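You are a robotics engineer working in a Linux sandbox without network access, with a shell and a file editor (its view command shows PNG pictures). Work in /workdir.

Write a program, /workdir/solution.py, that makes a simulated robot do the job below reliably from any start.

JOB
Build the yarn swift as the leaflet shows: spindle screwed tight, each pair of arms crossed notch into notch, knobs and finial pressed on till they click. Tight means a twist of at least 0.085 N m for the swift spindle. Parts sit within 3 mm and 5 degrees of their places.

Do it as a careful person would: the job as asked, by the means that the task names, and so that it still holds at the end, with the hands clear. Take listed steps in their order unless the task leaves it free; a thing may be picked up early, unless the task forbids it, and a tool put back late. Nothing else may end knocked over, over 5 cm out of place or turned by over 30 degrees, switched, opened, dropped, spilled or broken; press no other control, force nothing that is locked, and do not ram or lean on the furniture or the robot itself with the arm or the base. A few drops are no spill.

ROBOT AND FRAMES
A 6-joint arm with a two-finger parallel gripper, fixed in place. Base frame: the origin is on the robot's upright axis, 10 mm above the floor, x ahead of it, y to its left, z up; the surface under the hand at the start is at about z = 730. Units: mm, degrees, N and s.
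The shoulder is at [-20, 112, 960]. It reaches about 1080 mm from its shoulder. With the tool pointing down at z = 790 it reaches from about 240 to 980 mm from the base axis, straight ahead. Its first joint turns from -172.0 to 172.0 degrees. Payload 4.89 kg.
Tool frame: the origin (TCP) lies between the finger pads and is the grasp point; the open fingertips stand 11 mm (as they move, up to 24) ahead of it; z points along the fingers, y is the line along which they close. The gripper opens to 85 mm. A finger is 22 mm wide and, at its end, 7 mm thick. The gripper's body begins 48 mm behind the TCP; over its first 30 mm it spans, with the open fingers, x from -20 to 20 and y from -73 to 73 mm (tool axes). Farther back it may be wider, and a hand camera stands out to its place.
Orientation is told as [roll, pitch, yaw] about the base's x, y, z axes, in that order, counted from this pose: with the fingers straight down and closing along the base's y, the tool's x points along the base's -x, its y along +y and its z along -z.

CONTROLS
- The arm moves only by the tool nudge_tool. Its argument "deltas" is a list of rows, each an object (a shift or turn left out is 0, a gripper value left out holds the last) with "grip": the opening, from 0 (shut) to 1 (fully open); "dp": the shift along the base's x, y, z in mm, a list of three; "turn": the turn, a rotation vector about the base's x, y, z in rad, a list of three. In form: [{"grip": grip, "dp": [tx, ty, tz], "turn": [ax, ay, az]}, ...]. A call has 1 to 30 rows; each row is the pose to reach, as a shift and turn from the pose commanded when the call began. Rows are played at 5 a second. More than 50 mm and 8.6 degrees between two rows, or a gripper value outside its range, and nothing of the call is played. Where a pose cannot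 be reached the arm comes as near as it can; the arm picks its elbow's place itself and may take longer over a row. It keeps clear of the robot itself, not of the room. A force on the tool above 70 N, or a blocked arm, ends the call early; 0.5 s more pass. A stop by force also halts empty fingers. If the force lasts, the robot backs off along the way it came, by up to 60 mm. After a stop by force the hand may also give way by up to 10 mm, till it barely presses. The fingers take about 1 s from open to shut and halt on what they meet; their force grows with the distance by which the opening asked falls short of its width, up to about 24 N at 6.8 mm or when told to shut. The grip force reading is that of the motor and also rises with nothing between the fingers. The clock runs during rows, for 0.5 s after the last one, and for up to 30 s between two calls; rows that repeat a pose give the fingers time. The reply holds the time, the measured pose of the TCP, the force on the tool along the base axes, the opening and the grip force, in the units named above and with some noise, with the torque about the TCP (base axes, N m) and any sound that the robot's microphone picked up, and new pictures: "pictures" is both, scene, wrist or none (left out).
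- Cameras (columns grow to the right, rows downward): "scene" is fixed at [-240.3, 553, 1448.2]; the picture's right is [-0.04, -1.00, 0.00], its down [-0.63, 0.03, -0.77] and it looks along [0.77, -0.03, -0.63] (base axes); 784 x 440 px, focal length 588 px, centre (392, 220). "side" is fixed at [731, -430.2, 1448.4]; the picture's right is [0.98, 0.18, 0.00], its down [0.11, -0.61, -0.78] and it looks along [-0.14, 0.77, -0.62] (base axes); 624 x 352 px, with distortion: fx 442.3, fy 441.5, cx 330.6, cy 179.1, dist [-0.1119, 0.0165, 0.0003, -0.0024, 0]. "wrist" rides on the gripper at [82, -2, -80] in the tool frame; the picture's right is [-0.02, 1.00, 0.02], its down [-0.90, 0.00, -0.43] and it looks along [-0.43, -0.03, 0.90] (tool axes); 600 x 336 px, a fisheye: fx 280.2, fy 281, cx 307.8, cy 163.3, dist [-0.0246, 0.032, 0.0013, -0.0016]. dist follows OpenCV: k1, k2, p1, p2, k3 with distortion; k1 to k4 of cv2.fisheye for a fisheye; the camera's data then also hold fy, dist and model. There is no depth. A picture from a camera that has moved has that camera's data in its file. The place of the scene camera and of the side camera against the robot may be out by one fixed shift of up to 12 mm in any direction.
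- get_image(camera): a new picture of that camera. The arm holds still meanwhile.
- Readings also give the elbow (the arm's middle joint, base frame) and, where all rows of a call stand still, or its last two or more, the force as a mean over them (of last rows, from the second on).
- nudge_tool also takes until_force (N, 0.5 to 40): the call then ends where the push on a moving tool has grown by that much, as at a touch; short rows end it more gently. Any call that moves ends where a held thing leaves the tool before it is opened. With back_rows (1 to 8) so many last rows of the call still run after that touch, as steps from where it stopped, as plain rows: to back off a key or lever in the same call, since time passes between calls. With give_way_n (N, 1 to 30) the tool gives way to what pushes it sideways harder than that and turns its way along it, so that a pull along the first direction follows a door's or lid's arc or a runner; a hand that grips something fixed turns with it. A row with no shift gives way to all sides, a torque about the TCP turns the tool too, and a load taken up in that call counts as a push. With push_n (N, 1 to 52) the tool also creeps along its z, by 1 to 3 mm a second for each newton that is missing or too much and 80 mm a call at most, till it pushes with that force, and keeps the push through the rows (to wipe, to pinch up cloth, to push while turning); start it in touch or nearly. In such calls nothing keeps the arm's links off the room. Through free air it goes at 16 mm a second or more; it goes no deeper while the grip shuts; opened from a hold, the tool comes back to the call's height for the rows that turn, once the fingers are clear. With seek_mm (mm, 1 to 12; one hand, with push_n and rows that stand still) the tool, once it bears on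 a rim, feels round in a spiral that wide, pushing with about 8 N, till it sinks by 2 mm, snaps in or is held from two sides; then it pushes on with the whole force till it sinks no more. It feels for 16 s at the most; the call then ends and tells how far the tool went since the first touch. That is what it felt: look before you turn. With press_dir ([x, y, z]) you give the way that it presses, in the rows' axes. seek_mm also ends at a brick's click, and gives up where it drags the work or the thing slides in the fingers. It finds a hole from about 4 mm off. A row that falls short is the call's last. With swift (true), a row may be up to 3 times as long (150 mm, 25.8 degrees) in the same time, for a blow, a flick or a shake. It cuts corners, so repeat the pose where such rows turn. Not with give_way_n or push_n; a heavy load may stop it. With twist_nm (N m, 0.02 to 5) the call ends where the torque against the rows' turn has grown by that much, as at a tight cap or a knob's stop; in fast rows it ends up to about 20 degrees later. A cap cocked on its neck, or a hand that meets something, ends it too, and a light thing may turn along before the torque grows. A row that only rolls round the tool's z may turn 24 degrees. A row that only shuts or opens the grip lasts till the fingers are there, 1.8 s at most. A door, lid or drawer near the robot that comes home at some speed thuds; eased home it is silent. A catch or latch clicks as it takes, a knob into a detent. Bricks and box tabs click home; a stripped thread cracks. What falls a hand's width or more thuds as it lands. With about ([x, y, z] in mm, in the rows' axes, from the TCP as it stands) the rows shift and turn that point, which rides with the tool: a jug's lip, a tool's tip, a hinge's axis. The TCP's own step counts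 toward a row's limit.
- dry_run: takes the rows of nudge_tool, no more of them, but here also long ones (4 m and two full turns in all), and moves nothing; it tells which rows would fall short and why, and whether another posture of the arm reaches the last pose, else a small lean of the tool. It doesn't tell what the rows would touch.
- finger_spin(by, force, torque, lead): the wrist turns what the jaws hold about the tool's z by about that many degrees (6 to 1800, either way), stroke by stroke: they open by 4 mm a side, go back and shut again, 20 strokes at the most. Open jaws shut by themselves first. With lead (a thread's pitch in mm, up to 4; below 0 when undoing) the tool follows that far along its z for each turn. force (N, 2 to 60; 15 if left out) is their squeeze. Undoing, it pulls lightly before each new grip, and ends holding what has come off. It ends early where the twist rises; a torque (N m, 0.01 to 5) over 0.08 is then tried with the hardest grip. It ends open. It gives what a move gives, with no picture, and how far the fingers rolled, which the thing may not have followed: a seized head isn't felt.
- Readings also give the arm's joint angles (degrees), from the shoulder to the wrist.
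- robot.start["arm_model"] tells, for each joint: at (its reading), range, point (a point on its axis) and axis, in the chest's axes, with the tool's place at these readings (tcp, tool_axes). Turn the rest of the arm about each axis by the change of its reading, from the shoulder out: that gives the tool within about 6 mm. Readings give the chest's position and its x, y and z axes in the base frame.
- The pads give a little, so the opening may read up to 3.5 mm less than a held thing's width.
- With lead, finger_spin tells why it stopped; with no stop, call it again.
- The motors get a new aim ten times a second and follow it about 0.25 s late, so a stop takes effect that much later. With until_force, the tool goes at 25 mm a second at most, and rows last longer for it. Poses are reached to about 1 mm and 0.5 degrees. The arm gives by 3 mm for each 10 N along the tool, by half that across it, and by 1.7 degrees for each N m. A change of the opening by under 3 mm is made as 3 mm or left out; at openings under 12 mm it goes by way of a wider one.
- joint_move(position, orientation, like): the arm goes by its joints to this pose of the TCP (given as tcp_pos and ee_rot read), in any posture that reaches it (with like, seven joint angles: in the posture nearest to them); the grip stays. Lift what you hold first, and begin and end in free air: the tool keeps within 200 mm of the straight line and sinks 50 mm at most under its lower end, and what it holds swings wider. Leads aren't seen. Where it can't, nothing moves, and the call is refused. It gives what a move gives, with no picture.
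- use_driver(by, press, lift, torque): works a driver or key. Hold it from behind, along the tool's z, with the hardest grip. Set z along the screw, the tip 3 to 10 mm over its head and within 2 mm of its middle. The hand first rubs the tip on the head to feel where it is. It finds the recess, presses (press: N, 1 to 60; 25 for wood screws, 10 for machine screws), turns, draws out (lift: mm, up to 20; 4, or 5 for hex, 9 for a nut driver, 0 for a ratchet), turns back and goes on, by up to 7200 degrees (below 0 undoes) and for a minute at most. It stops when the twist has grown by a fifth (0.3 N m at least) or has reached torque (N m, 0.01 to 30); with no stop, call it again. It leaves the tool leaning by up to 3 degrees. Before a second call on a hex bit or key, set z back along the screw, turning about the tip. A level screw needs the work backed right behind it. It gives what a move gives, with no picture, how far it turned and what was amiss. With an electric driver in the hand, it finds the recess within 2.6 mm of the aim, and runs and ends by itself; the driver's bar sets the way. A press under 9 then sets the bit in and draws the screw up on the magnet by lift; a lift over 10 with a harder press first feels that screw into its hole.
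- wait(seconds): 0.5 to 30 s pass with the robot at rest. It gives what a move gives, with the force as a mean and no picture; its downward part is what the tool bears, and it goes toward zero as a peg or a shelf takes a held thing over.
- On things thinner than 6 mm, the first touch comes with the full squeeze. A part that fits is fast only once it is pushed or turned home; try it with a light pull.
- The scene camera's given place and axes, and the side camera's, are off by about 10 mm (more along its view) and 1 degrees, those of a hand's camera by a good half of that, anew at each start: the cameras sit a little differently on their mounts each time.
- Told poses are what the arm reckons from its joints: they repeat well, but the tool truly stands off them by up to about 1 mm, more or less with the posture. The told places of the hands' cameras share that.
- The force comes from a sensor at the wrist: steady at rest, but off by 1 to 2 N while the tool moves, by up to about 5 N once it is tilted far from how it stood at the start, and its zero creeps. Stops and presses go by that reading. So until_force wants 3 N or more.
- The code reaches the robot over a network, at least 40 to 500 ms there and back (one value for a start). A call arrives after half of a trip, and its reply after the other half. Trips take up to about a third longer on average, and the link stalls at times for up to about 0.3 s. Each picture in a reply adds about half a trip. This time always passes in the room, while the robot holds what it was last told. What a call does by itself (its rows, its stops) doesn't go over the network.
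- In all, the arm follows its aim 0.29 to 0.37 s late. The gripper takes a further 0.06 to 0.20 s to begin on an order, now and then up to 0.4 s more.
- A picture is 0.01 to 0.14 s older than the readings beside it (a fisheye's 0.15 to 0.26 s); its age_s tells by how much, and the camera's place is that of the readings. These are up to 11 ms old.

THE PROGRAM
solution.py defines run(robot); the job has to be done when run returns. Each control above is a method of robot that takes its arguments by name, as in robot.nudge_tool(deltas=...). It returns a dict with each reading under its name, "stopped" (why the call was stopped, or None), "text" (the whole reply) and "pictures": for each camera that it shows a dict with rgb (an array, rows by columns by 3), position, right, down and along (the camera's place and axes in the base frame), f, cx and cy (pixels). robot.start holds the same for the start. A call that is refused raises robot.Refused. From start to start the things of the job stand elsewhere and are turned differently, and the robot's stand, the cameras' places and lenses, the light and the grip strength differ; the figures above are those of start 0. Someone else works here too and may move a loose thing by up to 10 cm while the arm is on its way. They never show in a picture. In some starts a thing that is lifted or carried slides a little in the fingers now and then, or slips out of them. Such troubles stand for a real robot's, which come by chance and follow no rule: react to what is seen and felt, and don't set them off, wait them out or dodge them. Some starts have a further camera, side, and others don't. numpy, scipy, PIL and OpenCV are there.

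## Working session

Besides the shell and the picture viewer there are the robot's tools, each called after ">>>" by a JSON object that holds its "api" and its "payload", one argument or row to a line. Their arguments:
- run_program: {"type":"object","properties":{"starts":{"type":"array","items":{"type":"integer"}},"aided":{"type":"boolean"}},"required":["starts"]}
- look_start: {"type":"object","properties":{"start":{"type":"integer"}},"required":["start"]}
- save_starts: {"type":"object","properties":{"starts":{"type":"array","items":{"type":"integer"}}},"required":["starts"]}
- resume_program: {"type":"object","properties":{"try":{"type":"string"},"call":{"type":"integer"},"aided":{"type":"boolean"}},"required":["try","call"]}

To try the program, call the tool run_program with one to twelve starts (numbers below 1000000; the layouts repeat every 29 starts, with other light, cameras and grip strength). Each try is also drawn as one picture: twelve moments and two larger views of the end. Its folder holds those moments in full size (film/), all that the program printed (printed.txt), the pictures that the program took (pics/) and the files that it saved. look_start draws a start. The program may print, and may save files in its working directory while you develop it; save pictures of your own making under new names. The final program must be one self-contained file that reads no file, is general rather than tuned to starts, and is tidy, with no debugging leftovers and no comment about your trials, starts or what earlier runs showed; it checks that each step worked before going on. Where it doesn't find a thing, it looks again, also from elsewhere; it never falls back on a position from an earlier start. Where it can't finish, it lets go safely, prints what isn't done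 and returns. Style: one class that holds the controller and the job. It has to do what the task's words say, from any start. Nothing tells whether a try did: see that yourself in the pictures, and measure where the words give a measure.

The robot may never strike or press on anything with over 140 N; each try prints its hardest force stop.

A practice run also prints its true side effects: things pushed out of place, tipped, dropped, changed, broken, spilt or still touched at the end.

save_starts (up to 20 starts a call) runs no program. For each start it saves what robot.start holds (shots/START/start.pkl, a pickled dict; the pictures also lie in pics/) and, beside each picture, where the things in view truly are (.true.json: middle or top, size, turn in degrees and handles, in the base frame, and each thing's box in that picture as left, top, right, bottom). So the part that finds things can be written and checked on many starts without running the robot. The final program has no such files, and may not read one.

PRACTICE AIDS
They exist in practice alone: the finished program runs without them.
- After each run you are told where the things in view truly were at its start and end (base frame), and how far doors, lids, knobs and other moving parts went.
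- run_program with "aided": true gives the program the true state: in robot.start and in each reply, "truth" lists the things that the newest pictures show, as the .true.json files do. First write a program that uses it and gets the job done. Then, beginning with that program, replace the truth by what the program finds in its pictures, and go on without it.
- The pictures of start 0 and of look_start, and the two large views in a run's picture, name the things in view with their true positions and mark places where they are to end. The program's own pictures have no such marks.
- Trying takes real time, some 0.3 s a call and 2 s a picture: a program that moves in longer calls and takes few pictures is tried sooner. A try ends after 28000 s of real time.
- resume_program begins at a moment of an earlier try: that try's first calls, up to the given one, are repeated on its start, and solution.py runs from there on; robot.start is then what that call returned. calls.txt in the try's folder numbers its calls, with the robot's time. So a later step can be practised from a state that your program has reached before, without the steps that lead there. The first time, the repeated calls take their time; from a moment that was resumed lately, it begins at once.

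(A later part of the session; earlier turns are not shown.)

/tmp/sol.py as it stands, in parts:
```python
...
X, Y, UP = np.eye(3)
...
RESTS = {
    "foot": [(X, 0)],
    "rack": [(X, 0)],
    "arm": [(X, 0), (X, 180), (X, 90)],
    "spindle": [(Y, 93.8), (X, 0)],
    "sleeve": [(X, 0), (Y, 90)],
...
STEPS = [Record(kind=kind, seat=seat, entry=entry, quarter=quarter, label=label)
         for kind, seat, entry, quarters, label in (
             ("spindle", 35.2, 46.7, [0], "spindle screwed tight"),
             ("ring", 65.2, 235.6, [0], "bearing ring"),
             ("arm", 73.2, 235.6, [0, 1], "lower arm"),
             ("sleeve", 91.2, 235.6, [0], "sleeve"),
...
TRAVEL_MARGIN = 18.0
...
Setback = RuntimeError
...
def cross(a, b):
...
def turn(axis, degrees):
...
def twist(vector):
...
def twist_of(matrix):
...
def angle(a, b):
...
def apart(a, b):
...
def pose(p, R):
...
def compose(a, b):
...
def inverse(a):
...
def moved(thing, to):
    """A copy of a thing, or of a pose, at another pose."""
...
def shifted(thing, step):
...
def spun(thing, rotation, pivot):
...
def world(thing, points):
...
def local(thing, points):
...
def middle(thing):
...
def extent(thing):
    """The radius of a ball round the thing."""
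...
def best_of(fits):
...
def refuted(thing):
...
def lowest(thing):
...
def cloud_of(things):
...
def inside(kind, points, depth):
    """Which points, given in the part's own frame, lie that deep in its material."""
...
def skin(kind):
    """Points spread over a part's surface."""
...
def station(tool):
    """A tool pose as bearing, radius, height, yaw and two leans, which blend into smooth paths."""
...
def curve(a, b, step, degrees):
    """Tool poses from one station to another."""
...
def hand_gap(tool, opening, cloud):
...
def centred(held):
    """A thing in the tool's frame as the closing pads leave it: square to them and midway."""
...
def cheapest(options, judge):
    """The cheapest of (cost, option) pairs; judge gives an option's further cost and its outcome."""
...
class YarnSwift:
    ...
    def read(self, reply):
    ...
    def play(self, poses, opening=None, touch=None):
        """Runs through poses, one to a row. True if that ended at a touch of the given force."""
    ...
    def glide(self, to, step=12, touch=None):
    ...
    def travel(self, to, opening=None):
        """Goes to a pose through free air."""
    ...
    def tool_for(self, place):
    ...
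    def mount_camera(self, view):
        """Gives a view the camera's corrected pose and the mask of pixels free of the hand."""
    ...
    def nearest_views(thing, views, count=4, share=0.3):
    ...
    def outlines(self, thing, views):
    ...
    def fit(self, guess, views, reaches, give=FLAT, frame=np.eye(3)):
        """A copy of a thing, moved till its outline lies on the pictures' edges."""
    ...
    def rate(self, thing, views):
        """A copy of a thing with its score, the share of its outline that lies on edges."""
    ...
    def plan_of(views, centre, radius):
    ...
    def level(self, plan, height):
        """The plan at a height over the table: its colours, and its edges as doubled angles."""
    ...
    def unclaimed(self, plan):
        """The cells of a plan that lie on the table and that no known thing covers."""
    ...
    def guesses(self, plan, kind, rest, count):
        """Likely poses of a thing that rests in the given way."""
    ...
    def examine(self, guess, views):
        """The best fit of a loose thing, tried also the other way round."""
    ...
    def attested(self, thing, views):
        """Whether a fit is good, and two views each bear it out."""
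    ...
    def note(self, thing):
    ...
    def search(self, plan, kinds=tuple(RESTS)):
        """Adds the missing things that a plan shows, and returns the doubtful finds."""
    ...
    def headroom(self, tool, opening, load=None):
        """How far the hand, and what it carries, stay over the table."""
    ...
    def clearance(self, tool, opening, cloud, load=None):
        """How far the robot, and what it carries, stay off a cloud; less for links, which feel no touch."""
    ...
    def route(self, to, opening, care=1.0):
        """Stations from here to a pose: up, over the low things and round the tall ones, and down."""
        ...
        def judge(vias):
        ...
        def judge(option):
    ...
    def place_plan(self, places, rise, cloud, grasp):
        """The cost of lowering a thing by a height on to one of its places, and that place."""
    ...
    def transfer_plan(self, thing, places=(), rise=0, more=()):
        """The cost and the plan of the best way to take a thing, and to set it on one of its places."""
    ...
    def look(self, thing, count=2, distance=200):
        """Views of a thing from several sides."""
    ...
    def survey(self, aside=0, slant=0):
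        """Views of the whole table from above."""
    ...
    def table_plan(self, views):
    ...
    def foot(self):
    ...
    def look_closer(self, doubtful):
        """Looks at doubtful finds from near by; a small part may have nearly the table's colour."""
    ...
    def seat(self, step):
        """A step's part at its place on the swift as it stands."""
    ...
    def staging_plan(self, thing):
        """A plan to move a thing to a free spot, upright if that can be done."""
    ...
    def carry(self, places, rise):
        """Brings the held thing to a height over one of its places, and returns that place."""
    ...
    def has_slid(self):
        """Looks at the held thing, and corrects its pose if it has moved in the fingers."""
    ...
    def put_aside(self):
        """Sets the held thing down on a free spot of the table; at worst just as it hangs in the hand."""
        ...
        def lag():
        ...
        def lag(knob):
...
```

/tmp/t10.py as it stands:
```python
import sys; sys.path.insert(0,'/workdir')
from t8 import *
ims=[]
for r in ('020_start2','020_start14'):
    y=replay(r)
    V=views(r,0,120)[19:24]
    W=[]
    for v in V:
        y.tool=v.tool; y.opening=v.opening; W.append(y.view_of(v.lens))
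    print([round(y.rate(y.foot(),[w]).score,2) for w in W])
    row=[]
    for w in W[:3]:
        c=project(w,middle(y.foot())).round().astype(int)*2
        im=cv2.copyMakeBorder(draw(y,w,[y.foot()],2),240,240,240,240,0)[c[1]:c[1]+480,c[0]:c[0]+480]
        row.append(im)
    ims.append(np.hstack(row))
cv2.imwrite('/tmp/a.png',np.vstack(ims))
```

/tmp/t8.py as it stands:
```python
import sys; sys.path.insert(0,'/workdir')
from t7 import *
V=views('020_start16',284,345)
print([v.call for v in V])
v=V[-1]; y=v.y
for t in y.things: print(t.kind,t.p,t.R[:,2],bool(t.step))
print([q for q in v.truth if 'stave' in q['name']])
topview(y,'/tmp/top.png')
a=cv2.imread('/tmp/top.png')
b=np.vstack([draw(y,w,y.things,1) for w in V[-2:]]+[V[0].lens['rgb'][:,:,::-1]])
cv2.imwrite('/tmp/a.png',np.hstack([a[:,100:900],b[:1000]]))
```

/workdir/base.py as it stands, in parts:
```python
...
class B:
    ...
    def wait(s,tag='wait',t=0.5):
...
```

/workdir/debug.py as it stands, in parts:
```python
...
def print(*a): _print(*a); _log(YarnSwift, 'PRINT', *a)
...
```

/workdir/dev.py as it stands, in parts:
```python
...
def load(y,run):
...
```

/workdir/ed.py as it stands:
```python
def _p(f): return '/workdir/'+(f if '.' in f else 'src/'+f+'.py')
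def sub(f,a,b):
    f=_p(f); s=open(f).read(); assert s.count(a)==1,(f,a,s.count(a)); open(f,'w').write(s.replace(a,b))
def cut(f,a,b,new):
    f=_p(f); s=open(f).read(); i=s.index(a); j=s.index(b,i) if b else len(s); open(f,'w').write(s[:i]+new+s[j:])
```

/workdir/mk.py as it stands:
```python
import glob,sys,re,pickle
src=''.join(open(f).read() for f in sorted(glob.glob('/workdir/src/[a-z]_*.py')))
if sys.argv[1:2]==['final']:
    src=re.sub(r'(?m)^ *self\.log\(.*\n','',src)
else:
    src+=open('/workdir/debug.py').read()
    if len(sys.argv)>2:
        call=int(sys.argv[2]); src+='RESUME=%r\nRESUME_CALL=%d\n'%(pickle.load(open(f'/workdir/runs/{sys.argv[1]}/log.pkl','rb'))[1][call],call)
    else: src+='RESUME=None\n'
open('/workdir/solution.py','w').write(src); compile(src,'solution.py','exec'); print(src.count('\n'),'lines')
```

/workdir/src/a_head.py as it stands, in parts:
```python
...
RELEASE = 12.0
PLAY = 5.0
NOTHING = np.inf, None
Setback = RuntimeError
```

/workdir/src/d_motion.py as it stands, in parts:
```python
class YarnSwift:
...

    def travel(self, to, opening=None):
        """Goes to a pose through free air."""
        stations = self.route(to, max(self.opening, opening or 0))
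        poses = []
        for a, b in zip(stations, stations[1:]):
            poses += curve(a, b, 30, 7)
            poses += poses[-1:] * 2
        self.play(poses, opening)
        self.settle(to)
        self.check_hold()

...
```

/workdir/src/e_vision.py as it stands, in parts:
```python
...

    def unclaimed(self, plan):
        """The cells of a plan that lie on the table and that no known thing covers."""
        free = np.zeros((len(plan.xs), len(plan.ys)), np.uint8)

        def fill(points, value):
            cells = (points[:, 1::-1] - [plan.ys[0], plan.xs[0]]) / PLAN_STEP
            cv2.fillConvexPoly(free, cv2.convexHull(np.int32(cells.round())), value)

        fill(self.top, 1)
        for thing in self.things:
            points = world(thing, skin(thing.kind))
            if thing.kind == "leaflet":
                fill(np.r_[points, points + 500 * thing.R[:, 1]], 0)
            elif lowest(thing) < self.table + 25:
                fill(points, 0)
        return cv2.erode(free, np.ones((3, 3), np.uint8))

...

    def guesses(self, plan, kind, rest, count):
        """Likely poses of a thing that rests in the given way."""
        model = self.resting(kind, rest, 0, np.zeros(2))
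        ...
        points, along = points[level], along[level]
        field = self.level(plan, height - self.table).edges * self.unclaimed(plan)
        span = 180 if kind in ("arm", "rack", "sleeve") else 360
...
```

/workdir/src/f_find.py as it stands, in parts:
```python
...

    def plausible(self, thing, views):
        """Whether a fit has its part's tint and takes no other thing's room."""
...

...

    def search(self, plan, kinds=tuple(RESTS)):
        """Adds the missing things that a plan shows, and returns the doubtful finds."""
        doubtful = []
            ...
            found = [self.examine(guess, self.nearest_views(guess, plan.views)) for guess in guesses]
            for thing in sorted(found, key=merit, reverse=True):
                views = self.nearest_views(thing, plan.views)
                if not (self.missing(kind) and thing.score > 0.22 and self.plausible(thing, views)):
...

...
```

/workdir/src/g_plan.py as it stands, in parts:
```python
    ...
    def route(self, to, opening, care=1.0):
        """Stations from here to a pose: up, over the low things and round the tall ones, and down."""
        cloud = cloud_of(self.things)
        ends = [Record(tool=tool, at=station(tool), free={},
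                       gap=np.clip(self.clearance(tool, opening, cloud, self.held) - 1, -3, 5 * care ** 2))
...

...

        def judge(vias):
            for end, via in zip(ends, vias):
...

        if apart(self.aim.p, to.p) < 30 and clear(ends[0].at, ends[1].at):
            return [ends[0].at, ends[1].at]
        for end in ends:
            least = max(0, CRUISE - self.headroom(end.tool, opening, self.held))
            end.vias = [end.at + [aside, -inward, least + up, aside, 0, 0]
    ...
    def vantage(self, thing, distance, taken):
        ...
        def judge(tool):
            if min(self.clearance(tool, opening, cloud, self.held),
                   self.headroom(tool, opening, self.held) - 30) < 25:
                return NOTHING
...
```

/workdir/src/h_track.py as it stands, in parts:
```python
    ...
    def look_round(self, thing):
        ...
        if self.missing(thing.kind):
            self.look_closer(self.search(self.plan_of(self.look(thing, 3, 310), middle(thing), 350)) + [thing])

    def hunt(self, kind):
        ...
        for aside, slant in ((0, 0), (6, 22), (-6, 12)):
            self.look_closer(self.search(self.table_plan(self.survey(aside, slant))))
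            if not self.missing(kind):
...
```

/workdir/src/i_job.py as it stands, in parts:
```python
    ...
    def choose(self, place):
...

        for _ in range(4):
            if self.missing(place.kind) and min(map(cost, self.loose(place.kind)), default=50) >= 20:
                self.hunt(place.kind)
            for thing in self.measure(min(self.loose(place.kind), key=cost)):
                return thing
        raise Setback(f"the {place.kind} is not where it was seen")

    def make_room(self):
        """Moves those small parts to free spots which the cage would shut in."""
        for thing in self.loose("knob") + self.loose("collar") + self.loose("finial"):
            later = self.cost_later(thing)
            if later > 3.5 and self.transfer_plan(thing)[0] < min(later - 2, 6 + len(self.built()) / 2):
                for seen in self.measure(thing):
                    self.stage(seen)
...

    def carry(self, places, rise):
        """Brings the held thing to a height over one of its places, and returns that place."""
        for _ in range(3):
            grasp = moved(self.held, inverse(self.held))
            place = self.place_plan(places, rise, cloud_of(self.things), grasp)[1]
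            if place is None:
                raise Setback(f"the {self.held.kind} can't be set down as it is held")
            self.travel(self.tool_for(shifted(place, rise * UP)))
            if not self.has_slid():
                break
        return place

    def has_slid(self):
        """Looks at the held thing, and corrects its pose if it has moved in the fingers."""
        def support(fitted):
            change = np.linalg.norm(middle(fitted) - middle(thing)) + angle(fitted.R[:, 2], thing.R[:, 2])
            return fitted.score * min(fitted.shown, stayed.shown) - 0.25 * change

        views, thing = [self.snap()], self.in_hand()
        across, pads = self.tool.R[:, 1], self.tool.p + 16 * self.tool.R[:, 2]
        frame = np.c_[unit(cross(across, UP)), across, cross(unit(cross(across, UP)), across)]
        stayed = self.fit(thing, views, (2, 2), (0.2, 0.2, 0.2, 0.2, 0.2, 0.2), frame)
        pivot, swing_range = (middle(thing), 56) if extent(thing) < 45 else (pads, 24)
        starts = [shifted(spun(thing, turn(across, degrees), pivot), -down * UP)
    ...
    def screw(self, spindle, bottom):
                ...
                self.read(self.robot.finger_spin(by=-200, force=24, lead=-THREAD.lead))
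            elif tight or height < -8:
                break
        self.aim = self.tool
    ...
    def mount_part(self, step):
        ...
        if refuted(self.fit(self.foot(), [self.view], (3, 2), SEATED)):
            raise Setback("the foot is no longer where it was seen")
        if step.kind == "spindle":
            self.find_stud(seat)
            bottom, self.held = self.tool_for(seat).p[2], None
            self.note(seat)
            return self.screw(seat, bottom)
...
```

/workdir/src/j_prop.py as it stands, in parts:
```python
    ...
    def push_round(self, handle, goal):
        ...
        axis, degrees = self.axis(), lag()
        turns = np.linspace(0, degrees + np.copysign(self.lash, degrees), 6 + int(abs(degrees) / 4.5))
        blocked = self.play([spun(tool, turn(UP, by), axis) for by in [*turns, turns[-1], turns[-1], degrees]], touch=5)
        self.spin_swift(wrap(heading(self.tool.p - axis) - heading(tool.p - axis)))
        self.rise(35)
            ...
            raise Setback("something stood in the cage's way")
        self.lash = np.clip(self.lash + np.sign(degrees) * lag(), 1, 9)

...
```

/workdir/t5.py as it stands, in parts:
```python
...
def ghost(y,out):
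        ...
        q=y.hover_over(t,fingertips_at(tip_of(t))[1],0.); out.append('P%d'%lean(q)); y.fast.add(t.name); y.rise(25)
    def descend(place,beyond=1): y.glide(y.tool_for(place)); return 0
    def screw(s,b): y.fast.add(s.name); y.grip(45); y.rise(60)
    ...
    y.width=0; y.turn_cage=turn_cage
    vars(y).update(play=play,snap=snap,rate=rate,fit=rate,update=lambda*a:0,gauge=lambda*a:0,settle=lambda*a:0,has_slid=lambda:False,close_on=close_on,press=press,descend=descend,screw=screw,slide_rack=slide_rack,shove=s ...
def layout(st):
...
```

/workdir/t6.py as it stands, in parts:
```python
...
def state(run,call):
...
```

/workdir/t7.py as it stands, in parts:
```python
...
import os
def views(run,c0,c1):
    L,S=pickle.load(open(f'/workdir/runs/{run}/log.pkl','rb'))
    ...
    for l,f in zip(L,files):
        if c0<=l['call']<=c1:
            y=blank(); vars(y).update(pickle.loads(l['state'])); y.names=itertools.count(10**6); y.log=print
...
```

View /tmp/a.png

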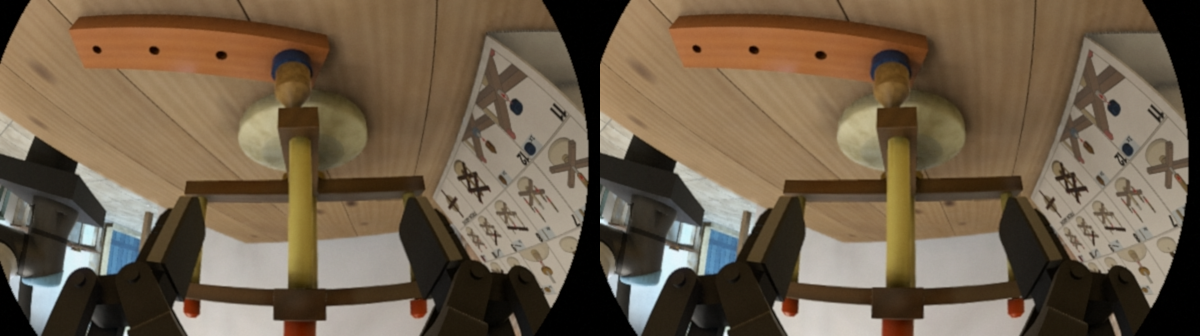

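```bash
cd /workdir && awk -F'[][]' '$2>=205 && $2<=232' runs/026_start86/log.txt | cut -c1-130; echo; awk -F'[][]' '$2>=512 && $2<=524' runs/030_start83/log.txt | cut -c1-130; echo; awk -F'[][]' '$2>=58 && $2<=100' runs/033_start96/log.txt | cut -c1-130; for s in 100 88 93 95 98 99 107 113; do grep -B3 -m1 "\] spin" runs/033_start$s/log.txt | sed -E 's/^\[[0-9]+\] //; s/\] \[.*//' | cut -c1-40 | tr '\n' ';'; echo; done; sed -n 60,86p src/c_kin.py
```

```text
[208] pick sle(149,388,787.2)0.86 lean 0 grasp [  0.     0.   107.91] gap 9.0
[213] !! nudge_tool None stopped in row 6: the held thing left the tool; the commanded pose is now the measured one
[214] PRINT Setback: stopped in row 6: the held thing left the tool; the commanded pose is now the measured one.
[226] PRINT Setback: the arm fell short of its aim.
[228] === STEP 4 sleeve cpu 97
[230] PRINT Setback: the arm fell short of its aim.
[232] === STEP 4 sleeve cpu 97

[512] inhand finial 0.74 36 0.75 36 [ 0.07  0.   -0.12] 0.41
[513] descend [0.38 0.05 0.85] [-0.1 -0.2  3.8]
[523] prop 205.0 32.02
[523] pick rac(563,590,744.4)0.81 lean 0 grasp [-34.    0.   22.9] gap 9.0

[59] pick kno(456,914,755.2)0.86 lean 24 grasp [-5.85  0.   28.86] gap 9.0
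[67] inhand knob 0.77 18 0.79 18 [ 0.05  0.04 -0.1 ] 0.05
[68] descend [ 0.2   0.21 -0.24] [-0.2 -0.2  2. ]
[78] pick spi(217,859,758.0)0.76 lean 40 grasp [ 13.96   0.   131.01] gap 9.0
[86] inhand spindle 0.06 78 0.66 40 [-3.28 -0.03 -2.85] 16.0
[86]   SLID
[88] inhand spindle 0.5 41 0.51 40 [ 0.14 -0.02  0.39] 0.03
[89] descend [ 0.57  0.24 -2.51] [-0.1 -1.2 -4.2]
[97] pick spi(174,676,852.4)0.76 lean 0 grasp [  0.     0.   196.81] gap 9.0
inhand spindle 0.79 152 0.84 152 [0.05 0;descend [0.47 0.91 0.79;descend [0.34 0.77 2.26;spin 6.81 None;
inhand spindle 0.68 158 0.71 158 [ 0.08 ;descend [0.93 1.   0.71;descend [0.5  0.43 0.61;spin 3.94 None;
inhand spindle 0.78 155 0.81 155 [0.04 0;descend [0.33 0.35 1.13;descend [1.12 0.3  0.6 ;spin 4.45 None;
inhand spindle 0.71 131 0.81 131 [ 0.13 ;descend [-0.29  0.59  0.94;descend [0.19 1.6  1.03;spin 5.9 None;
inhand spindle 0.79 157 0.8 157 [ 0.02 -;descend [-0.41  0.49  1.38;descend [-0.43 -0.51  0.31;spin 4.52 None;
inhand spindle 0.72 150 0.82 148 [-0.13 ;descend [0.69 1.07 0.7 ;descend [ 0.88  0.59 -0.29;spin 2.38 None;
inhand spindle 0.56 153 0.7 153 [0.19 0.;descend [0.37 0.71 0.87;descend [-0.28  0.36 -0.59;spin 4.47 None;
inhand spindle 0.74 142 0.8 141 [-0.01  ;descend [-0.01 -1.04  1.3 ;descend [-0.43 -0.32  0.27;spin 4.73 None;
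    yaw = heading((tilt.T @ tool.R @ TOOL_DOWN)[:, 0])
    yaw = arm.pan - arm.roll + wrap(yaw - arm.pan + arm.roll)
    leans = turn(UP, -toward) @ twist_of(tilt)
    return np.array([toward, apart(tool.p, LINKS.base), tool.p[2], yaw, *leans[:2]])


def span(a, b):
    """The way between two stations, in mm and in degrees."""
    change = b - a
    way = np.linalg.norm([np.radians(change[0]) * max(a[1], b[1]), change[1], change[2]])
    sweep = abs(change[0]) * max(np.linalg.norm(a[4:]), np.linalg.norm(b[4:]))
    return way, abs(change[3]) + sweep + np.degrees(np.linalg.norm(change[4:]))


def curve(a, b, step, degrees):
    """Tool poses from one station to another."""
    way, rotation = span(a, b)
    for at in np.linspace(a, b, int(max(way / step, rotation / degrees)) + 2)[1:]:
        tilt = twist(turn(UP, at[0]) @ [at[4], at[5], 0])
        yield pose(polar(*at[:3]), tilt @ tool_axes(at[3]))


def shortened(stations, clear):
    if len(stations) < 3:
        return stations
    ahead = next((k for k in range(len(stations) - 1, 1, -1) if clear(stations[0], stations[k])), 1)
    return stations[:1] + shortened(stations[ahead:], clear)
```

```bash
cd /workdir && sed -n 132,200p src/b_shapes.py; sed -n '/^def skin/,$p' src/b_shapes.py
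```

```text
@lru_cache(None)
def section(kind):
    """Signed distance to a round part's profile, four cells to the mm, with 4 mm of border."""
    radius, _, high = bounds(kind)[1]
    solid = np.zeros((int(4 * high) + 33, int(4 * radius) + 17), np.uint8)
    cv2.fillPoly(solid, [np.round(4 * (np.array(PROFILES[kind]) + [0, 4])).astype(np.int32)], 1)
    return (ndimage.distance_transform_edt(1 - solid) - ndimage.distance_transform_edt(solid)) / 4


def box_gap(cloud, boxes):
    """How near a cloud, which is a row each of x, y and z, comes to some boxes; up to 30 mm."""
    boxes = np.float32(boxes).reshape(-1, 2, 3, 1)
    low, high = boxes[:, 0], boxes[:, 1]
    cloud = cloud.compress(((cloud > low.min(0) - 30) & (cloud < high.max(0) + 30)).all(0), 1)
    over = np.maximum(low - cloud, cloud - high)
    gaps = np.sqrt((np.maximum(over, 0) ** 2).sum(1)) + np.minimum(over.max(1), 0)
    return float(gaps.min(initial=30))


def cloud_of(things):
    return np.float32(np.vstack([np.zeros((0, 3))] + [world(t, skin(t.kind)) for t in things])).T.copy()


def seen_from(frame, cloud):
    return np.float32(frame.R.T) @ (cloud - np.float32(frame.p)[:, None])


def gap_to(thing, cloud):
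    return box_gap(seen_from(thing, cloud), thing.scale * bounds(thing.kind))


def inside(kind, points, depth):
    """Which points, given in the part's own frame, lie that deep in its material."""
    x, y, z = np.abs(points[..., 0]), points[..., 1], points[..., 2]
    if kind in PROFILES:
        field = section(kind)
        rows = np.clip(4 * z + 16.5, 0, field.shape[0] - 1).astype(int)
        cols = np.minimum(4 * np.hypot(x, y) + 0.5, field.shape[1] - 1).astype(int)
        return field[rows, cols] < -depth
    half, side, high = bounds(kind)[1] - depth
    solid = (x < half) & (np.abs(y) < side) & (z < high) & (z > depth)
    if kind == "arm":
        solid &= (x > ARM.notch + depth) | (z < ARM.high / 2 - depth)
        solid &= np.hypot(x, y) > ARM.bore + depth
        solid &= np.hypot(x - ARM.reach, y) > ARM.hole + depth
    return solid


@lru_cache(None)
def creases(kind):
    """Points on a part's sharp edges, with the edge's direction and its two faces' normals."""
    found = []

    def circle(centre, radius, first, second):
        around = np.linspace(0, 2 * np.pi, int(12 + 1.2 * radius), endpoint=False)
        out = np.c_[np.cos(around), np.sin(around), 0 * around]
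        found.append([centre + radius * out, np.cross(UP, out),
                      first[0] * out + first[1] * UP, second[0] * out + second[1] * UP])

    def line(a, b, first, second):
        count = 3 + int(np.linalg.norm(b - a) / 7)
        points = a + np.outer((np.arange(count) + 0.5) / count, b - a)
        found.append([points] + [np.tile(v, (count, 1)) for v in (unit(b - a), first, second)])

    def corners(polygon):
        polygon = np.array(polygon, float)
        ahead = np.roll(polygon, -1, axis=0)
        normals = unit(ahead - polygon)[:, ::-1] * [1, -1]
        return zip(polygon, ahead, np.roll(normals, 1, axis=0), normals)
def skin(kind):
    """Points spread over a part's surface."""
    if kind in BOXES:
        low, high = bounds(kind)
        step = {"arm": 7, "rack": 10, "leaflet": 14}[kind]
        axes = [np.linspace(a, b, int((b - a) / step) + 2) for a, b in zip(low, high)]
        points = np.stack(np.meshgrid(*axes), -1).reshape(-1, 3)
        outer = (np.abs(points) == high).any(1)
        return points[outer]
    rings = []
    profile = np.array(PROFILES[kind], float)
    step = 9 if kind == "foot" else 5
    for a, b in zip(profile[:-1], profile[1:]):
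        for radius, high in np.linspace(a, b, int(np.linalg.norm(b - a) / 9) + 2):
            around = np.linspace(0, 2 * np.pi, int(2 * np.pi * radius / step) + 3, endpoint=False)
            rings.append(np.c_[radius * np.cos(around), radius * np.sin(around), high + 0 * around])
    return np.unique(np.concatenate(rings).round(2), axis=0)
```

```bash
cd /workdir && export OMP_NUM_THREADS=1 OPENBLAS_NUM_THREADS=1 && cp -r src /tmp/src_run033 && python3 - <<'E'
from ed import *
# routes: both openings
sub('d_motion','self.route(to, max(self.opening, opening or 0))','self.route(to, self.opening if opening is None else opening)')
cut('g_plan','        cloud = cloud_of(self.things)\n        ends = [Record','        def judge(vias)','''        def gap(tool):
            return min(self.clearance(tool, wide, cloud, self.held),
                       hand_gap(tool, narrow, cloud) if narrow < wide - 3 else np.inf)

        def margin(tool):
            ways = [apart(tool.p, end.tool.p) + 60 * np.linalg.norm(tool.R - end.tool.R) for end in ends]
            return min(care * TRAVEL_MARGIN, *(end.gap + care * way / 8 for end, way in zip(ends, ways)))

        def clear(a, b):
            return all(min(gap(tool), self.headroom(tool, wide, self.held)) > margin(tool)
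                       for tool in curve(a, b, 14, 6))

''')
sub('g_plan','''        if apart(self.aim.p, to.p) < 30 and clear''','''        cloud, (narrow, wide) = cloud_of(self.things), sorted((self.opening, opening))
        ends = [Record(tool=tool, at=station(tool), free={}, gap=np.clip(gap(tool) - 1, -3, 5 * care ** 2))
                for tool in (self.aim, to)]
        if apart(self.aim.p, to.p) < 30 and clear''')
sub('g_plan','CRUISE - self.headroom(end.tool, opening, self.held)','CRUISE - self.headroom(end.tool, wide, self.held)')
sub('g_plan','''            if min(self.clearance(tool, opening, cloud, self.held),
''','''            if min(self.clearance(tool, opening, cloud, self.held), hand_gap(tool, 0, cloud) + 5,
''')
# settle
cut('d_motion','        for _ in range(3):\n            shift, rotation','    def travel','''        for _ in range(4):
            shift, rotation = self.tool.p - self.aim.p, twist_of(self.tool.R @ self.aim.R.T)
            if np.linalg.norm(shift) < 1.2 and np.linalg.norm(rotation) < 0.016:
                self.aim = pose(self.aim.p + shift / 4, twist(rotation / 4) @ self.aim.R)
                return
            self.read(self.robot.wait(seconds=0.5))
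            self.aim = self.tool
            if np.linalg.norm(to.p - self.tool.p) > 15:
                break
            self.glide(to, 5)
        raise Setback("the arm fell short of its aim")

''')
# lash
sub('j_prop','''        blocked = self.play([spun(tool, turn(UP, by), axis) for by in [*turns, turns[-1], turns[-1], degrees]], touch=5)
''','''        turns = [*turns, turns[-1], *np.linspace(turns[-1], degrees, 3)]
        blocked = self.play([spun(tool, turn(UP, by), axis) for by in turns], touch=5)
''')
sub('j_prop','6 + int(abs(degrees) / 4.5)','6 + int(abs(degrees) / 5)')
sub('j_prop','lag(), 1, 9)','lag(), 2, 7.5)')
# perched things
sub('f_find','''    def unclaimed(self, plan):
        """The cells of a plan that lie on the table and that no known thing covers."""''','''    def unclaimed(self, plan, lift=0):
        """The cells of a plan that lie on the table; with no lift, those that no known thing covers."""''')
sub('f_find','elif lowest(thing) < self.table + 25:','elif lowest(thing) < self.table + 25 and not lift:')
sub('f_find','''    def guesses(self, plan, kind, rest, count):
        """Likely poses of a thing that rests in the given way."""''','''    def guesses(self, plan, kind, rest, count, lift=0):
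        """Likely places on the table of a thing that rests in the given way, or as much higher as the lift."""''')
sub('f_find','self.level(plan, height - self.table).edges * self.unclaimed(plan)','self.level(plan, height + lift - self.table).edges * self.unclaimed(plan, lift)')
sub('f_find','''    def plausible(self''','''    def dropped(self, thing):
        """A thing let down from above till it meets the table or something that lies there."""
        thing, lifts = shifted(thing, (self.table - lowest(thing)) * UP), np.arange(40.0)
        points = world(thing, skin(thing.kind)) + lifts[:, None, None] * UP
        blocked = np.zeros(len(lifts), bool)
        for other in self.things:
            if not other.step and apart(middle(other), middle(thing)) < extent(other) + extent(thing):
                blocked |= inside(other.kind, local(other, points), 0).any(1)
        return shifted(thing, lifts[blocked].max(initial=0) * UP)

    def perched(self, plan, kind):
        """Good fits of a thing that has come to rest on other things."""
        for rest, lift in itertools.product(RESTS[kind], (15, 33)):
            for guess in self.guesses(plan, kind, rest, 8, lift):
                if lowest(self.dropped(guess)) < self.table + 4:
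                    continue
                views = self.nearest_views(guess, plan.views)
                side = np.cross(UP, guess.R[:, 0 if kind == "arm" else 2])
                tilts = range(-20, 21, 4) if extent(guess) > 45 and np.linalg.norm(side) > 0.5 else [0]
                starts = [self.dropped(spun(guess, twist(side * np.radians(tilt)), middle(guess))) for tilt in tilts]
                best = best_of(self.fit(start, views, (6, 4, 3, 2)) for start in starts)
                best = self.examine(best, views)
                if best.score > 0.45:
                    yield best

    def plausible(self''')
sub('f_find','def search(self, plan, kinds=tuple(RESTS)):','def search(self, plan, kinds=tuple(RESTS), thorough=False):')
sub('f_find','''            for thing in sorted(found, key=merit, reverse=True):
''','''            if thorough and kind not in ("foot", "rack"):
                found += self.perched(plan, kind)
            for thing in sorted(found, key=merit, reverse=True):
''')
sub('h_track','''            self.look_closer(self.search(self.plan_of(self.look(thing, 3, 310), middle(thing), 350)) + [thing])
''','''            plan = self.plan_of(self.look(thing, 3, 310), middle(thing), 350)
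            self.look_closer(self.search(plan, thorough=True) + [thing])
''')
sub('h_track','self.search(self.table_plan(self.survey(aside, slant))))','self.search(self.table_plan(self.survey(aside, slant)), thorough=True))')
E
python3 mk.py; cat > /tmp/q.py <<'E'
import sys; sys.path.insert(0,'/workdir')
from t10 import *
import re
H=[int(m) for m in re.findall(r'\[(\d+)\] HUNT',open('/workdir/runs/033_start91/log.txt').read())]; print(H)
for c0,c1 in [(121,123),(124,136),(H[0],H[0]+38),(H[-1]-8,H[-1]),(H[-1],H[-1]+38),(H[-1]+40,H[-1]+76)]:
    V=views('033_start91',c0,c1); y=V[-1].y; y.things=[t for t in y.things if t.kind!='spindle']; t0=time.time()
    plan=y.table_plan(V) if len(V)>10 else y.plan_of(V,y.foot().p,350)
    P=list(y.perched(plan,'spindle'))
    print(c0,len(V),round(time.time()-t0),[((middle(t)-y.foot().p).round(),round(angle(t.R[:,2],UP)),round(t.score,2),y.attested(t,y.nearest_views(t,V)),y.plausible(t,y.nearest_views(t,V))) for t in P])
    if P:
        t=best_of(P); y.note(t); y.setbacks=0; y.aim=y.tool; print('  plan',y.transfer_plan(t)[0],y.staging_plan(t)[0],y.transfer_plan(t,[y.seat(STEPS[0])],32)[0])
E
python3 /tmp/q.py
```

```text
2258 lines
[147, 286, 418, 549, 673, 819, 959]Traceback (most recent call last):
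  File "<stdin>", line 47, in <module>
  File "/workdir/ed.py", line 3, in sub
    f=_p(f); s=open(f).read(); assert s.count(a)==1,(f,a,s.count(a)); open(f,'w').write(s.replace(a,b))
                                      ^^^^^^^^^^^^^
AssertionError: ('/workdir/src/f_find.py', '    def unclaimed(self, plan):\n        """The cells of a plan that lie on the table and that no known thing covers."""', 0)
Traceback (most recent call last):
  File "/tmp/q.py", line 8, in <module>
    P=list(y.perched(plan,'spindle'))
           ^^^^^^^^^
AttributeError: 'YarnSwift' object has no attribute 'perched'
```

```bash
cd /workdir && export OMP_NUM_THREADS=1 OPENBLAS_NUM_THREADS=1 && cat > ed.py <<'E'
import glob
def _p(f,a):
    if '.' in f: return '/workdir/'+f
    fs=[g for g in glob.glob('/workdir/src/[a-z]_*.py') if a in open(g).read()]
    own='/workdir/src/'+f+'.py'
    if own in fs: return own
    assert len(fs)==1,(a,fs); return fs[0]
def sub(f,a,b):
    f=_p(f,a); s=open(f).read(); assert s.count(a)==1,(f,a,s.count(a)); open(f,'w').write(s.replace(a,b))
def cut(f,a,b,new):
    f=_p(f,a); s=open(f).read(); i=s.index(a); j=s.index(b,i) if b else len(s); open(f,'w').write(s[:i]+new+s[j:])
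E
python3 - <<'E'
from ed import *
sub('f_find','''    def unclaimed(self, plan):
        """The cells of a plan that lie on the table and that no known thing covers."""''','''    def unclaimed(self, plan, lift=0):
        """The cells of a plan that lie on the table; with no lift, those that no known thing covers."""''')
sub('f_find','elif lowest(thing) < self.table + 25:','elif lowest(thing) < self.table + 25 and not lift:')
sub('f_find','''    def guesses(self, plan, kind, rest, count):
        """Likely poses of a thing that rests in the given way."""''','''    def guesses(self, plan, kind, rest, count, lift=0):
        """Likely places on the table of a thing that rests in the given way, or as much higher as the lift."""''')
sub('f_find','self.level(plan, height - self.table).edges * self.unclaimed(plan)','self.level(plan, height + lift - self.table).edges * self.unclaimed(plan, lift)')
sub('f_find','''    def plausible(self''','''    def dropped(self, thing):
        """A thing let down from above till it meets the table or something that lies there."""
        thing, lifts = shifted(thing, (self.table - lowest(thing)) * UP), np.arange(40.0)
        points = world(thing, skin(thing.kind)) + lifts[:, None, None] * UP
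        blocked = np.zeros(len(lifts), bool)
        for other in self.things:
            if not other.step and apart(middle(other), middle(thing)) < extent(other) + extent(thing):
                blocked |= inside(other.kind, local(other, points), 0).any(1)
        return shifted(thing, lifts[blocked].max(initial=0) * UP)

    def perched(self, plan, kind):
        """Good fits of a thing that has come to rest on other things."""
        for rest, lift in itertools.product(RESTS[kind], (15, 33)):
            for guess in self.guesses(plan, kind, rest, 8, lift):
                if lowest(self.dropped(guess)) < self.table + 4:
                    continue
                views = self.nearest_views(guess, plan.views)
                side = np.cross(UP, guess.R[:, 0 if kind == "arm" else 2])
                tilts = range(-20, 21, 4) if extent(guess) > 45 and np.linalg.norm(side) > 0.5 else [0]
                starts = [self.dropped(spun(guess, twist(side * np.radians(tilt)), middle(guess))) for tilt in tilts]
                best = best_of(self.fit(start, views, (6, 4, 3, 2)) for start in starts)
                best = self.examine(best, views)
                if best.score > 0.45:
                    yield best

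    def plausible(self''')
sub('f_find','def search(self, plan, kinds=tuple(RESTS)):','def search(self, plan, kinds=tuple(RESTS), thorough=False):')
sub('f_find','''            for thing in sorted(found, key=merit, reverse=True):
''','''            if thorough and kind not in ("foot", "rack"):
                found += self.perched(plan, kind)
            for thing in sorted(found, key=merit, reverse=True):
''')
sub('h_track','''            self.look_closer(self.search(self.plan_of(self.look(thing, 3, 310), middle(thing), 350)) + [thing])
''','''            plan = self.plan_of(self.look(thing, 3, 310), middle(thing), 350)
            self.look_closer(self.search(plan, thorough=True) + [thing])
''')
sub('h_track','self.search(self.table_plan(self.survey(aside, slant))))','self.search(self.table_plan(self.survey(aside, slant)), thorough=True))')
E
python3 mk.py; python3 /tmp/q.py
```

```text
2286 lines
[147, 286, 418, 549, 673, 819, 959]
121 2 4 [(array([  0.,  22., 130.]), 0, np.float64(0.73), np.True_, True), (array([  0.,  22., 130.]), 0, np.float64(0.74), np.True_, True)]
  plan 0.009332525978008512 0.010502342738032626 0.013302506698097695
124 5 7 [(array([ -0.,  22., 128.]), 0, np.float64(0.66), np.True_, True), (array([ -0.,  22., 128.]), 0, np.float64(0.66), np.True_, True)]
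  plan 0.0056848056332876725 0.005890700746294553 0.009699130458678464
147 20 12 [(array([ -0.,  22., 130.]), 0, np.float64(0.74), np.True_, True), (array([ -0.,  22., 130.]), 0, np.float64(0.75), np.True_, True)]
  plan 0.0016901713257636228 0.001896066438770503 0.0057044961511544135
951 4 7 [(array([-80., -37.,  30.]), 106, np.float64(0.63), np.True_, True), (array([-79., -38.,  30.]), 105, np.float64(0.57), np.True_, True)]
  plan 0.6388612083493184 3.011621999123485 3.055962478159797
959 19 12 [(array([-79., -38.,  30.]), 106, np.float64(0.53), np.True_, True), (array([-79., -38.,  30.]), 106, np.float64(0.53), np.True_, True)]
  plan 0.563340576698957 2.7236911204188012 2.7680315994551137
999 18 12 [(array([-81., -37.,  30.]), 106, np.float64(0.64), np.True_, True), (array([-80., -37.,  30.]), 106, np.float64(0.64), np.True_, True)]
  plan 0.5812215402582992 2.9872779961124083 3.031618475148721
```

```bash
cd /workdir && export OMP_NUM_THREADS=1 OPENBLAS_NUM_THREADS=1 && cat > /tmp/q.py <<'E'
import sys; sys.path.insert(0,'/workdir')
from t10 import *
for run in sys.argv[1:]:
  L,S=pickle.load(open(f'/workdir/runs/{run}/log.pkl','rb')); c=min(S); cs=sorted(S)
  for c0,c1,st in [(0,38,c),(cs[9]-6,cs[9]+4,cs[9]),(cs[-3]-14,cs[-3]+4,cs[-3])]:
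    V=views(run,c0,c1); y=state(run,st); t0=time.time()
    for v in V: y.mount_camera(v)
    V=[v for v in V if not v.held]
    plan=y.table_plan(V) if len(V)>10 else y.plan_of(V,y.foot().p,350); out=[]
    for kind in list(RESTS)[2:]:
        for t in y.perched(plan,kind):
            W=y.nearest_views(t,V)
            if y.plausible(t,W): out.append((kind,(middle(t)-y.foot().p).round(),round(float(t.score),2),t.shown,bool(y.attested(t,W))))
    print(run,c0,len(V),round(time.time()-t0),out,flush=True)
E
(python3 /tmp/q.py 033_start{100,88,93} > /tmp/o1 2>&1 &); sleep 2; python3 /tmp/q.py 033_start{95,96,98}; sleep 20; cat /tmp/o1
```

```text
033_start95 0 19 55 []
033_start95 267 4 12 [('arm', array([-174., -251.,   20.]), 0.62, 184, False), ('arm', array([-164., -261.,   21.]), 0.55, 202, False), ('arm', array([-254., -159.,   24.]), 0.56, 114, False), ('arm', array([-169., -260.,   18.]), 0.66, 218, False), ('arm', array([-174., -251.,   20.]), 0.62, 184, False), ('arm', array([-179., -244.,   22.]), 0.56, 181, False), ('arm', array([-19.,  25.,  58.]), 0.55, 83, False), ('arm', array([ 34., -19.,  54.]), 0.58, 65, False), ('sleeve', array([-119., -301.,   42.]), 0.46, 80, False)]
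033_start95 702 6 18 [('finial', array([-191.,  122.,   54.]), 0.82, 283, True), ('finial', array([-191.,  122.,   54.]), 0.82, 283, True)]
033_start96 0 19 69 [('arm', array([ 204., -312.,   18.]), 0.45, 665, True)]
033_start96 294 3 28 [('sleeve', array([-212., -182.,   41.]), 0.53, 90, False), ('stave', array([-12., -71.,  60.]), 0.67, 45, True)]
033_start96 615 5 21 [('arm', array([  68., -176.,   60.]), 0.76, 55, True), ('arm', array([  68., -177.,   60.]), 0.57, 53, False), ('sleeve', array([-4., -5., 93.]), 0.51, 70, False), ('sleeve', array([57., 52., 47.]), 0.77, 53, False), ('finial', array([-312.,   66.,   55.]), 0.86, 214, True), ('finial', array([-312.,   66.,   55.]), 0.86, 214, True)]
033_start98 0 19 51 []
033_start98 269 4 26 [('arm', array([-18., -27.,  48.]), 0.55, 64, False), ('arm', array([ 6., 22., 57.]), 0.84, 34, False), ('arm', array([11., 36., 54.]), 0.83, 35, False), ('arm', array([-12., -25.,  52.]), 0.53, 58, False), ('arm', array([ 2.,  8., 59.]), 0.85, 35, True), ('arm', array([ 6., 21., 58.]), 0.84, 35, False), ('arm', array([-4., -8., 59.]), 0.84, 33, True), ('spindle', array([ 35., 173.,  48.]), 0.58, 38, False), ('spindle', array([ 35., 164.,  50.]), 0.5, 42, False)]
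033_start98 586 6 35 [('arm', array([24.,  4., 51.]), 0.47, 154, True), ('arm', array([ 2.,  4., 58.]), 0.46, 164, True), ('arm', array([124., -18.,  50.]), 0.45, 164, False), ('spindle', array([-20.,  14.,  60.]), 0.61, 41, False), ('spindle', array([130., -17.,  49.]), 0.62, 50, True), ('sleeve', array([-2., -2., 82.]), 0.47, 83, True), ('finial', array([-234.,  -13.,   50.]), 0.82, 263, True), ('finial', array([-234.,  -13.,   50.]), 0.82, 263, True)]
033_start100 0 19 43 []
033_start100 289 3 29 [('sleeve', array([-179., -214.,   41.]), 0.59, 88, False)]
033_start100 631 4 24 [('arm', array([  77., -181.,   25.]), 0.5, 81, False), ('arm', array([  72., -160.,   37.]), 0.56, 72, True), ('arm', array([  76., -136.,   33.]), 0.72, 45, False), ('arm', array([  76., -139.,   33.]), 0.71, 46, False), ('arm', array([ 74., -36.,  47.]), 0.55, 46, False), ('spindle', array([  56., -166.,   33.]), 0.46, 89, False), ('sleeve', array([ 0., -1., 88.]), 0.59, 37, False), ('sleeve', array([ 0., -1., 88.]), 0.59, 37, False), ('sleeve', array([-54., -49.,  41.]), 0.47, 50, False)]
033_start88 0 19 49 []
033_start88 296 4 31 [('arm', array([-113.,  165.,   52.]), 0.5, 96, False), ('arm', array([49., 80., 71.]), 0.59, 84, False), ('arm', array([20., 48., 43.]), 0.49, 76, True), ('arm', array([11., 12., 46.]), 0.51, 92, False), ('arm', array([28., 81., 35.]), 0.57, 74, True), ('arm', array([31., 86., 35.]), 0.48, 54, True), ('arm', array([-113.,  164.,   52.]), 0.51, 97, False), ('arm', array([17., 43., 47.]), 0.56, 80, True), ('arm', array([-5., 27., 45.]), 0.46, 82, False), ('arm', array([28., 81., 35.]), 0.57, 73, True), ('arm', array([ 4.,  4., 54.]), 0.67, 67, True), ('arm', array([-113.,  137.,   60.]), 0.54, 44, False), ('arm', array([51., 92., 86.]), 0.51, 98, False), ('arm', array([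 32., 109.,  50.]), 0.54, 38, False), ('arm', array([11., 40., 54.]), 0.59, 58, False), ('arm', array([46., 84., 74.]), 0.66, 97, False), ('arm', array([ 3.,  4., 56.]), 0.69, 65, True), ('spindle', array([14., 42., 46.]), 0.47, 66, False), ('spindle', array([ 61., 118.,  44.]), 0.59, 34, False), ('spindle', array([10., 35., 53.]), 0.46, 60, False), ('spindle', array([ 54., 100.,  30.]), 0.46, 65, False), ('spindle', array([22., 71., 42.]), 0.79, 36, False), ('sleeve', array([-161.,   99.,   24.]), 0.5, 44, False), ('sleeve', array([-115.,  180.,   39.]), 0.73, 35, False), ('sleeve', array([ 34., 110.,  28.]), 0.5, 56, False), ('sleeve', array([-157.,   80.,   29.]), 0.54, 38, False)]
033_start88 625 5 34 [('arm', array([ 9., -6., 49.]), 0.52, 109, True), ('arm', array([10.,  3., 51.]), 0.5, 107, True), ('arm', array([ 55., -42.,  43.]), 0.58, 89, True), ('arm', array([ 1., -3., 57.]), 0.53, 106, True), ('spindle', array([85., 42., 36.]), 0.48, 44, False), ('spindle', array([ 50., -81.,  32.]), 0.56, 77, True), ('sleeve', array([-1., -0., 76.]), 0.5, 36, True), ('sleeve', array([49., 41., 48.]), 0.55, 47, False), ('sleeve', array([ -6., -85.,  54.]), 0.66, 46, False), ('stave', array([68., 23., 28.]), 0.57, 46, False), ('stave', array([ 53., -52.,  27.]), 0.54, 40, False), ('stave', array([61.,  2., 35.]), 0.56, 33, False), ('stave', array([ 37., -95.,  42.]), 0.58, 53, False), ('finial', array([-126.,  188.,   47.]), 0.62, 284, True), ('finial', array([-126.,  188.,   48.]), 0.64, 283, True)]
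033_start93 0 19 42 [('finial', array([-136.,  168.,   57.]), 0.68, 150, True)]
033_start93 278 3 22 [('arm', array([38., 96., 40.]), 0.53, 39, False), ('arm', array([12.,  3., 59.]), 0.84, 34, False), ('spindle', array([-113.,  150.,   24.]), 0.47, 52, False), ('collar', array([ -90., -108.,   17.]), 0.58, 83, False), ('collar', array([ -90., -108.,   17.]), 0.55, 90, False), ('knob', array([110.,  72.,  28.]), 0.54, 48, False), ('finial', array([ 27., -63.,  43.]), 0.46, 44, False)]
033_start93 591 4 27 [('sleeve', array([ 37., -63.,  37.]), 0.52, 83, False), ('sleeve', array([ 30., -63.,  53.]), 0.48, 55, False), ('sleeve', array([  3., -68.,  47.]), 0.47, 65, False), ('finial', array([-177.,  105.,   48.]), 0.58, 160, True)]
```

```bash
cd /workdir && export OMP_NUM_THREADS=1 OPENBLAS_NUM_THREADS=1 && python3 - <<'E'
from ed import *
sub('f_find','np.arange(40.0)','np.arange(46.0)')
cut('f_find','    def perched','    def plausible(self','''    def perched(self, plan, kind):
        """Fits of a thing that has come to rest on other things, where two views show it plainly."""
        for rest, lift in itertools.product(RESTS[kind], (15, 33)):
            for guess in self.guesses(plan, kind, rest, 8, lift):
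                if not 4 < lowest(self.dropped(guess)) - self.table < 44:
                    continue
                views = self.nearest_views(guess, plan.views)
                side = np.cross(UP, guess.R[:, 0 if kind == "arm" else 2])
                tilts = range(-20, 21, 4) if extent(guess) > 45 and np.linalg.norm(side) > 0.5 else [0]
                starts = [self.dropped(spun(guess, twist(side * np.radians(tilt)), middle(guess))) for tilt in tilts]
                best = self.examine(best_of(self.fit(start, views, (6, 4, 3, 2)) for start in starts), views)
                if sum(outline.share > 0.6 and self.rate(best, [view]).score > 0.48
                       for view, outline in self.outlines(best, views)) > 1:
                    yield best

''')
E
python3 mk.py; cp /tmp/q.py /tmp/q2.py; sed -i 's/if y.plausible(t,W): out/if y.plausible(t,W) and not (kind=="finial" and c0>400): out/' /tmp/q2.py
cat > /tmp/q.py <<'E'
import sys; sys.path.insert(0,'/workdir')
from t10 import *
for c0,c1 in [(121,123),(124,136),(147,185),(951,959),(959,997),(999,1035)]:
    V=views('033_start91',c0,c1); y=V[-1].y; y.things=[t for t in y.things if t.kind!='spindle']; t0=time.time()
    plan=y.table_plan(V) if len(V)>10 else y.plan_of(V,y.foot().p,350)
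    print(c0,[round(float(t.score),2) for t in y.perched(plan,'spindle')],end=' ')
E
(python3 /tmp/q2.py 033_start{100,88,93} > /tmp/o1 2>&1 &); sleep 2; python3 /tmp/q2.py 033_start{95,96,98}; python3 /tmp/q.py; echo; cat /tmp/o1
```

```text
2286 lines
033_start95 0 19 46 [('arm', array([ 147., -167.,   34.]), 0.32, 770, False)]
033_start95 267 4 8 []
033_start95 702 6 14 []
033_start96 0 19 59 []
033_start96 294 3 30 []
033_start96 615 5 24 []
033_start98 0 19 61 []
033_start98 269 4 25 []
033_start98 586 6 35 []
121 [0.74] 124 [0.66, 0.66] 147 [0.74, 0.75] 951 [0.63, 0.57] 959 [0.53] 999 [0.64, 0.64] 
033_start100 0 19 35 []
033_start100 289 3 24 []
033_start100 631 4 20 []
033_start88 0 19 40 [('arm', array([ 156., -259.,   15.]), 0.42, 872, False)]
033_start88 296 4 30 []
033_start88 625 5 44 []
033_start93 0 19 52 [('arm', array([126., -51.,  37.]), 0.33, 703, False)]
033_start93 278 3 28 []
033_start93 591 4 31 []
```

```bash
cd /workdir && export OMP_NUM_THREADS=1 OPENBLAS_NUM_THREADS=1 && python3 - <<'E'
from ed import *
cut('i_job','    def carry(','    def has_slid','''    def carry(self, places, rise):
        """Brings the held thing over one of its places, and returns that place.

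        If there is room, the thing stays higher than the rise by as much as it may have slid.
        """
        def judge(height):
            grasp = moved(self.held, inverse(self.held))
            cost, place = self.place_plan(places, height, cloud_of(self.things), grasp)
            return cost, Record(place=place, height=height)

        for _ in range(3):
            plan = cheapest([(0, rise + SLIDE), (1, rise)], judge)[1]
            if plan is None:
                raise Setback(f"the {self.held.kind} can't be set down as it is held")
            self.travel(self.tool_for(shifted(plan.place, plan.height * UP)))
            if not self.has_slid():
                break
        return plan.place

''')
cut('i_job','        pivot, swing_range = (middle','    def descend','''        pivot, most, farthest = (middle(thing), 56, 15) if extent(thing) < 45 else (pads, 24, 39)
        starts = [shifted(spun(thing, turn(across, degrees), pivot), -down * UP)
                  for degrees in range(-most, most + 1, 4) for down in range(0, farthest + 1, 3)]
        best = max((self.fit(start, views, (6, 4, 3, 2), (0.7, 0.3, 2, 0.3, 2, 0.3), frame) for start in starts),
                   key=support)
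        self.log("inhand", thing.kind, stayed.score, stayed.shown, best.score, best.shown, (middle(best) - middle(thing)) @ frame, np.degrees(twist_of(best.R @ thing.R.T) @ across))
        slid = best.score > max(stayed.score + 0.15, 0.58)
        self.held.astray = refuted(stayed) and not slid
        if slid:
            self.held = centred(moved(self.held, compose(inverse(self.tool), best)))
        return slid

''')
sub('i_job','''            raise Setback("the foot is no longer where it was seen")
        if step.kind == "spindle":''','''            raise Setback("the foot is no longer where it was seen")
        if self.held.astray and step.kind != "collar" and self.setbacks < 3:
            self.put_aside()
            raise Setback(f"the {step.kind} has shifted in the fingers")
        if step.kind == "spindle":''')
sub('i_job','            elif tight or height < -8:\n','            elif tight or height < -8 or "nothing" in str(stopped):\n')
sub('a_head','PLAY = 5.0\n','PLAY = 5.0\nSLIDE = 22.0\n')
sub('t5.py',"has_slid=lambda:False","has_slid=lambda:setattr(y.held,'astray',False)")
E
python3 mk.py; cat > /tmp/q.py <<'E'
import sys; sys.path.insert(0,'/workdir')
from t10 import *
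n=0;t0=time.time()
for run in sys.argv[1:]:
  for v in views(run,0,2000):
    if not v.held: continue
    y=v.y; y.snap=lambda:v; out=[]; y.log=lambda*a:out.extend(a); n+=1
    s=y.has_slid()
    if y.held.astray or (s and np.linalg.norm(out[6])>2.5): print(run,v.call,s,y.held.astray,out[1],*[np.round(x,2) for x in out[2:]])
print(n,time.time()-t0)
E
(python3 /tmp/q.py 030_start{71,59,60} 033_start{95,96} > /tmp/o1 2>&1 &) ; sleep 2; python3 /tmp/q.py 033_start{91,100,88,93,113} 026_start{65,73}; cat /tmp/o1
```

```text
2298 linesbash:  9058 Killed                     python3 /tmp/q.py 033_start{91,100,88,93,113} 026_start{65,73}
```

```bash
cd /workdir && export OMP_NUM_THREADS=1 OPENBLAS_NUM_THREADS=1 && pkill -f /tmp/q.py; python3 - <<'E'
from ed import *
sub('t7.py','def views(run,c0,c1):','def views(run,c0,c1,held=False):')
sub('t7.py',"        if c0<=l['call']<=c1:","        if c0<=l['call']<=c1 and (not held or pickle.loads(l['state'])['held']):")
E
sed -i 's/views(run,0,2000)/views(run,0,2000,True)/' /tmp/q.py; (python3 /tmp/q.py 030_start{71,59,60} 033_start{95,96} > /tmp/o1 2>&1 &) ; sleep 2; timeout 560 python3 -u /tmp/q.py 033_start{91,100,88,93,113} 026_start{65,73}; cat /tmp/o1
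```

```text
033_start91 89 False True spindle 0.04 153 0.08 156 [-4.58  0.09  0.12] 4.68
026_start65 177 True False arm 0.32 59 0.83 73 [-0.11  0.07 -5.72] 4.89
026_start73 196 True False stave 0.45 97 0.85 114 [  0.17   0.02 -14.17] 0.53
171 188.86143946647644
030_start71 127 True False spindle 0.5 150 0.82 153 [ 0.03  0.06 -5.3 ] 0.75
030_start71 379 False True spindle 0.14 151 0.18 142 [  4.96   0.01 -15.2 ] -4.43
030_start71 408 True False spindle 0.45 150 0.77 155 [-0.51  0.27 -4.54] 1.17
030_start59 737 True False finial 0.05 34 0.62 39 [ 0.06  0.01 -8.3 ] -12.15
030_start60 646 False True collar 0.03 51 0.3 49 [ 0.26 -0.03  1.94] 4.21
033_start95 66 True False spindle 0.05 55 0.74 44 [ 2.28  0.05 -3.49] 8.7
033_start96 86 True False spindle 0.06 78 0.66 40 [-3.28 -0.03 -2.85] 16.0
146 168.68052887916565
```

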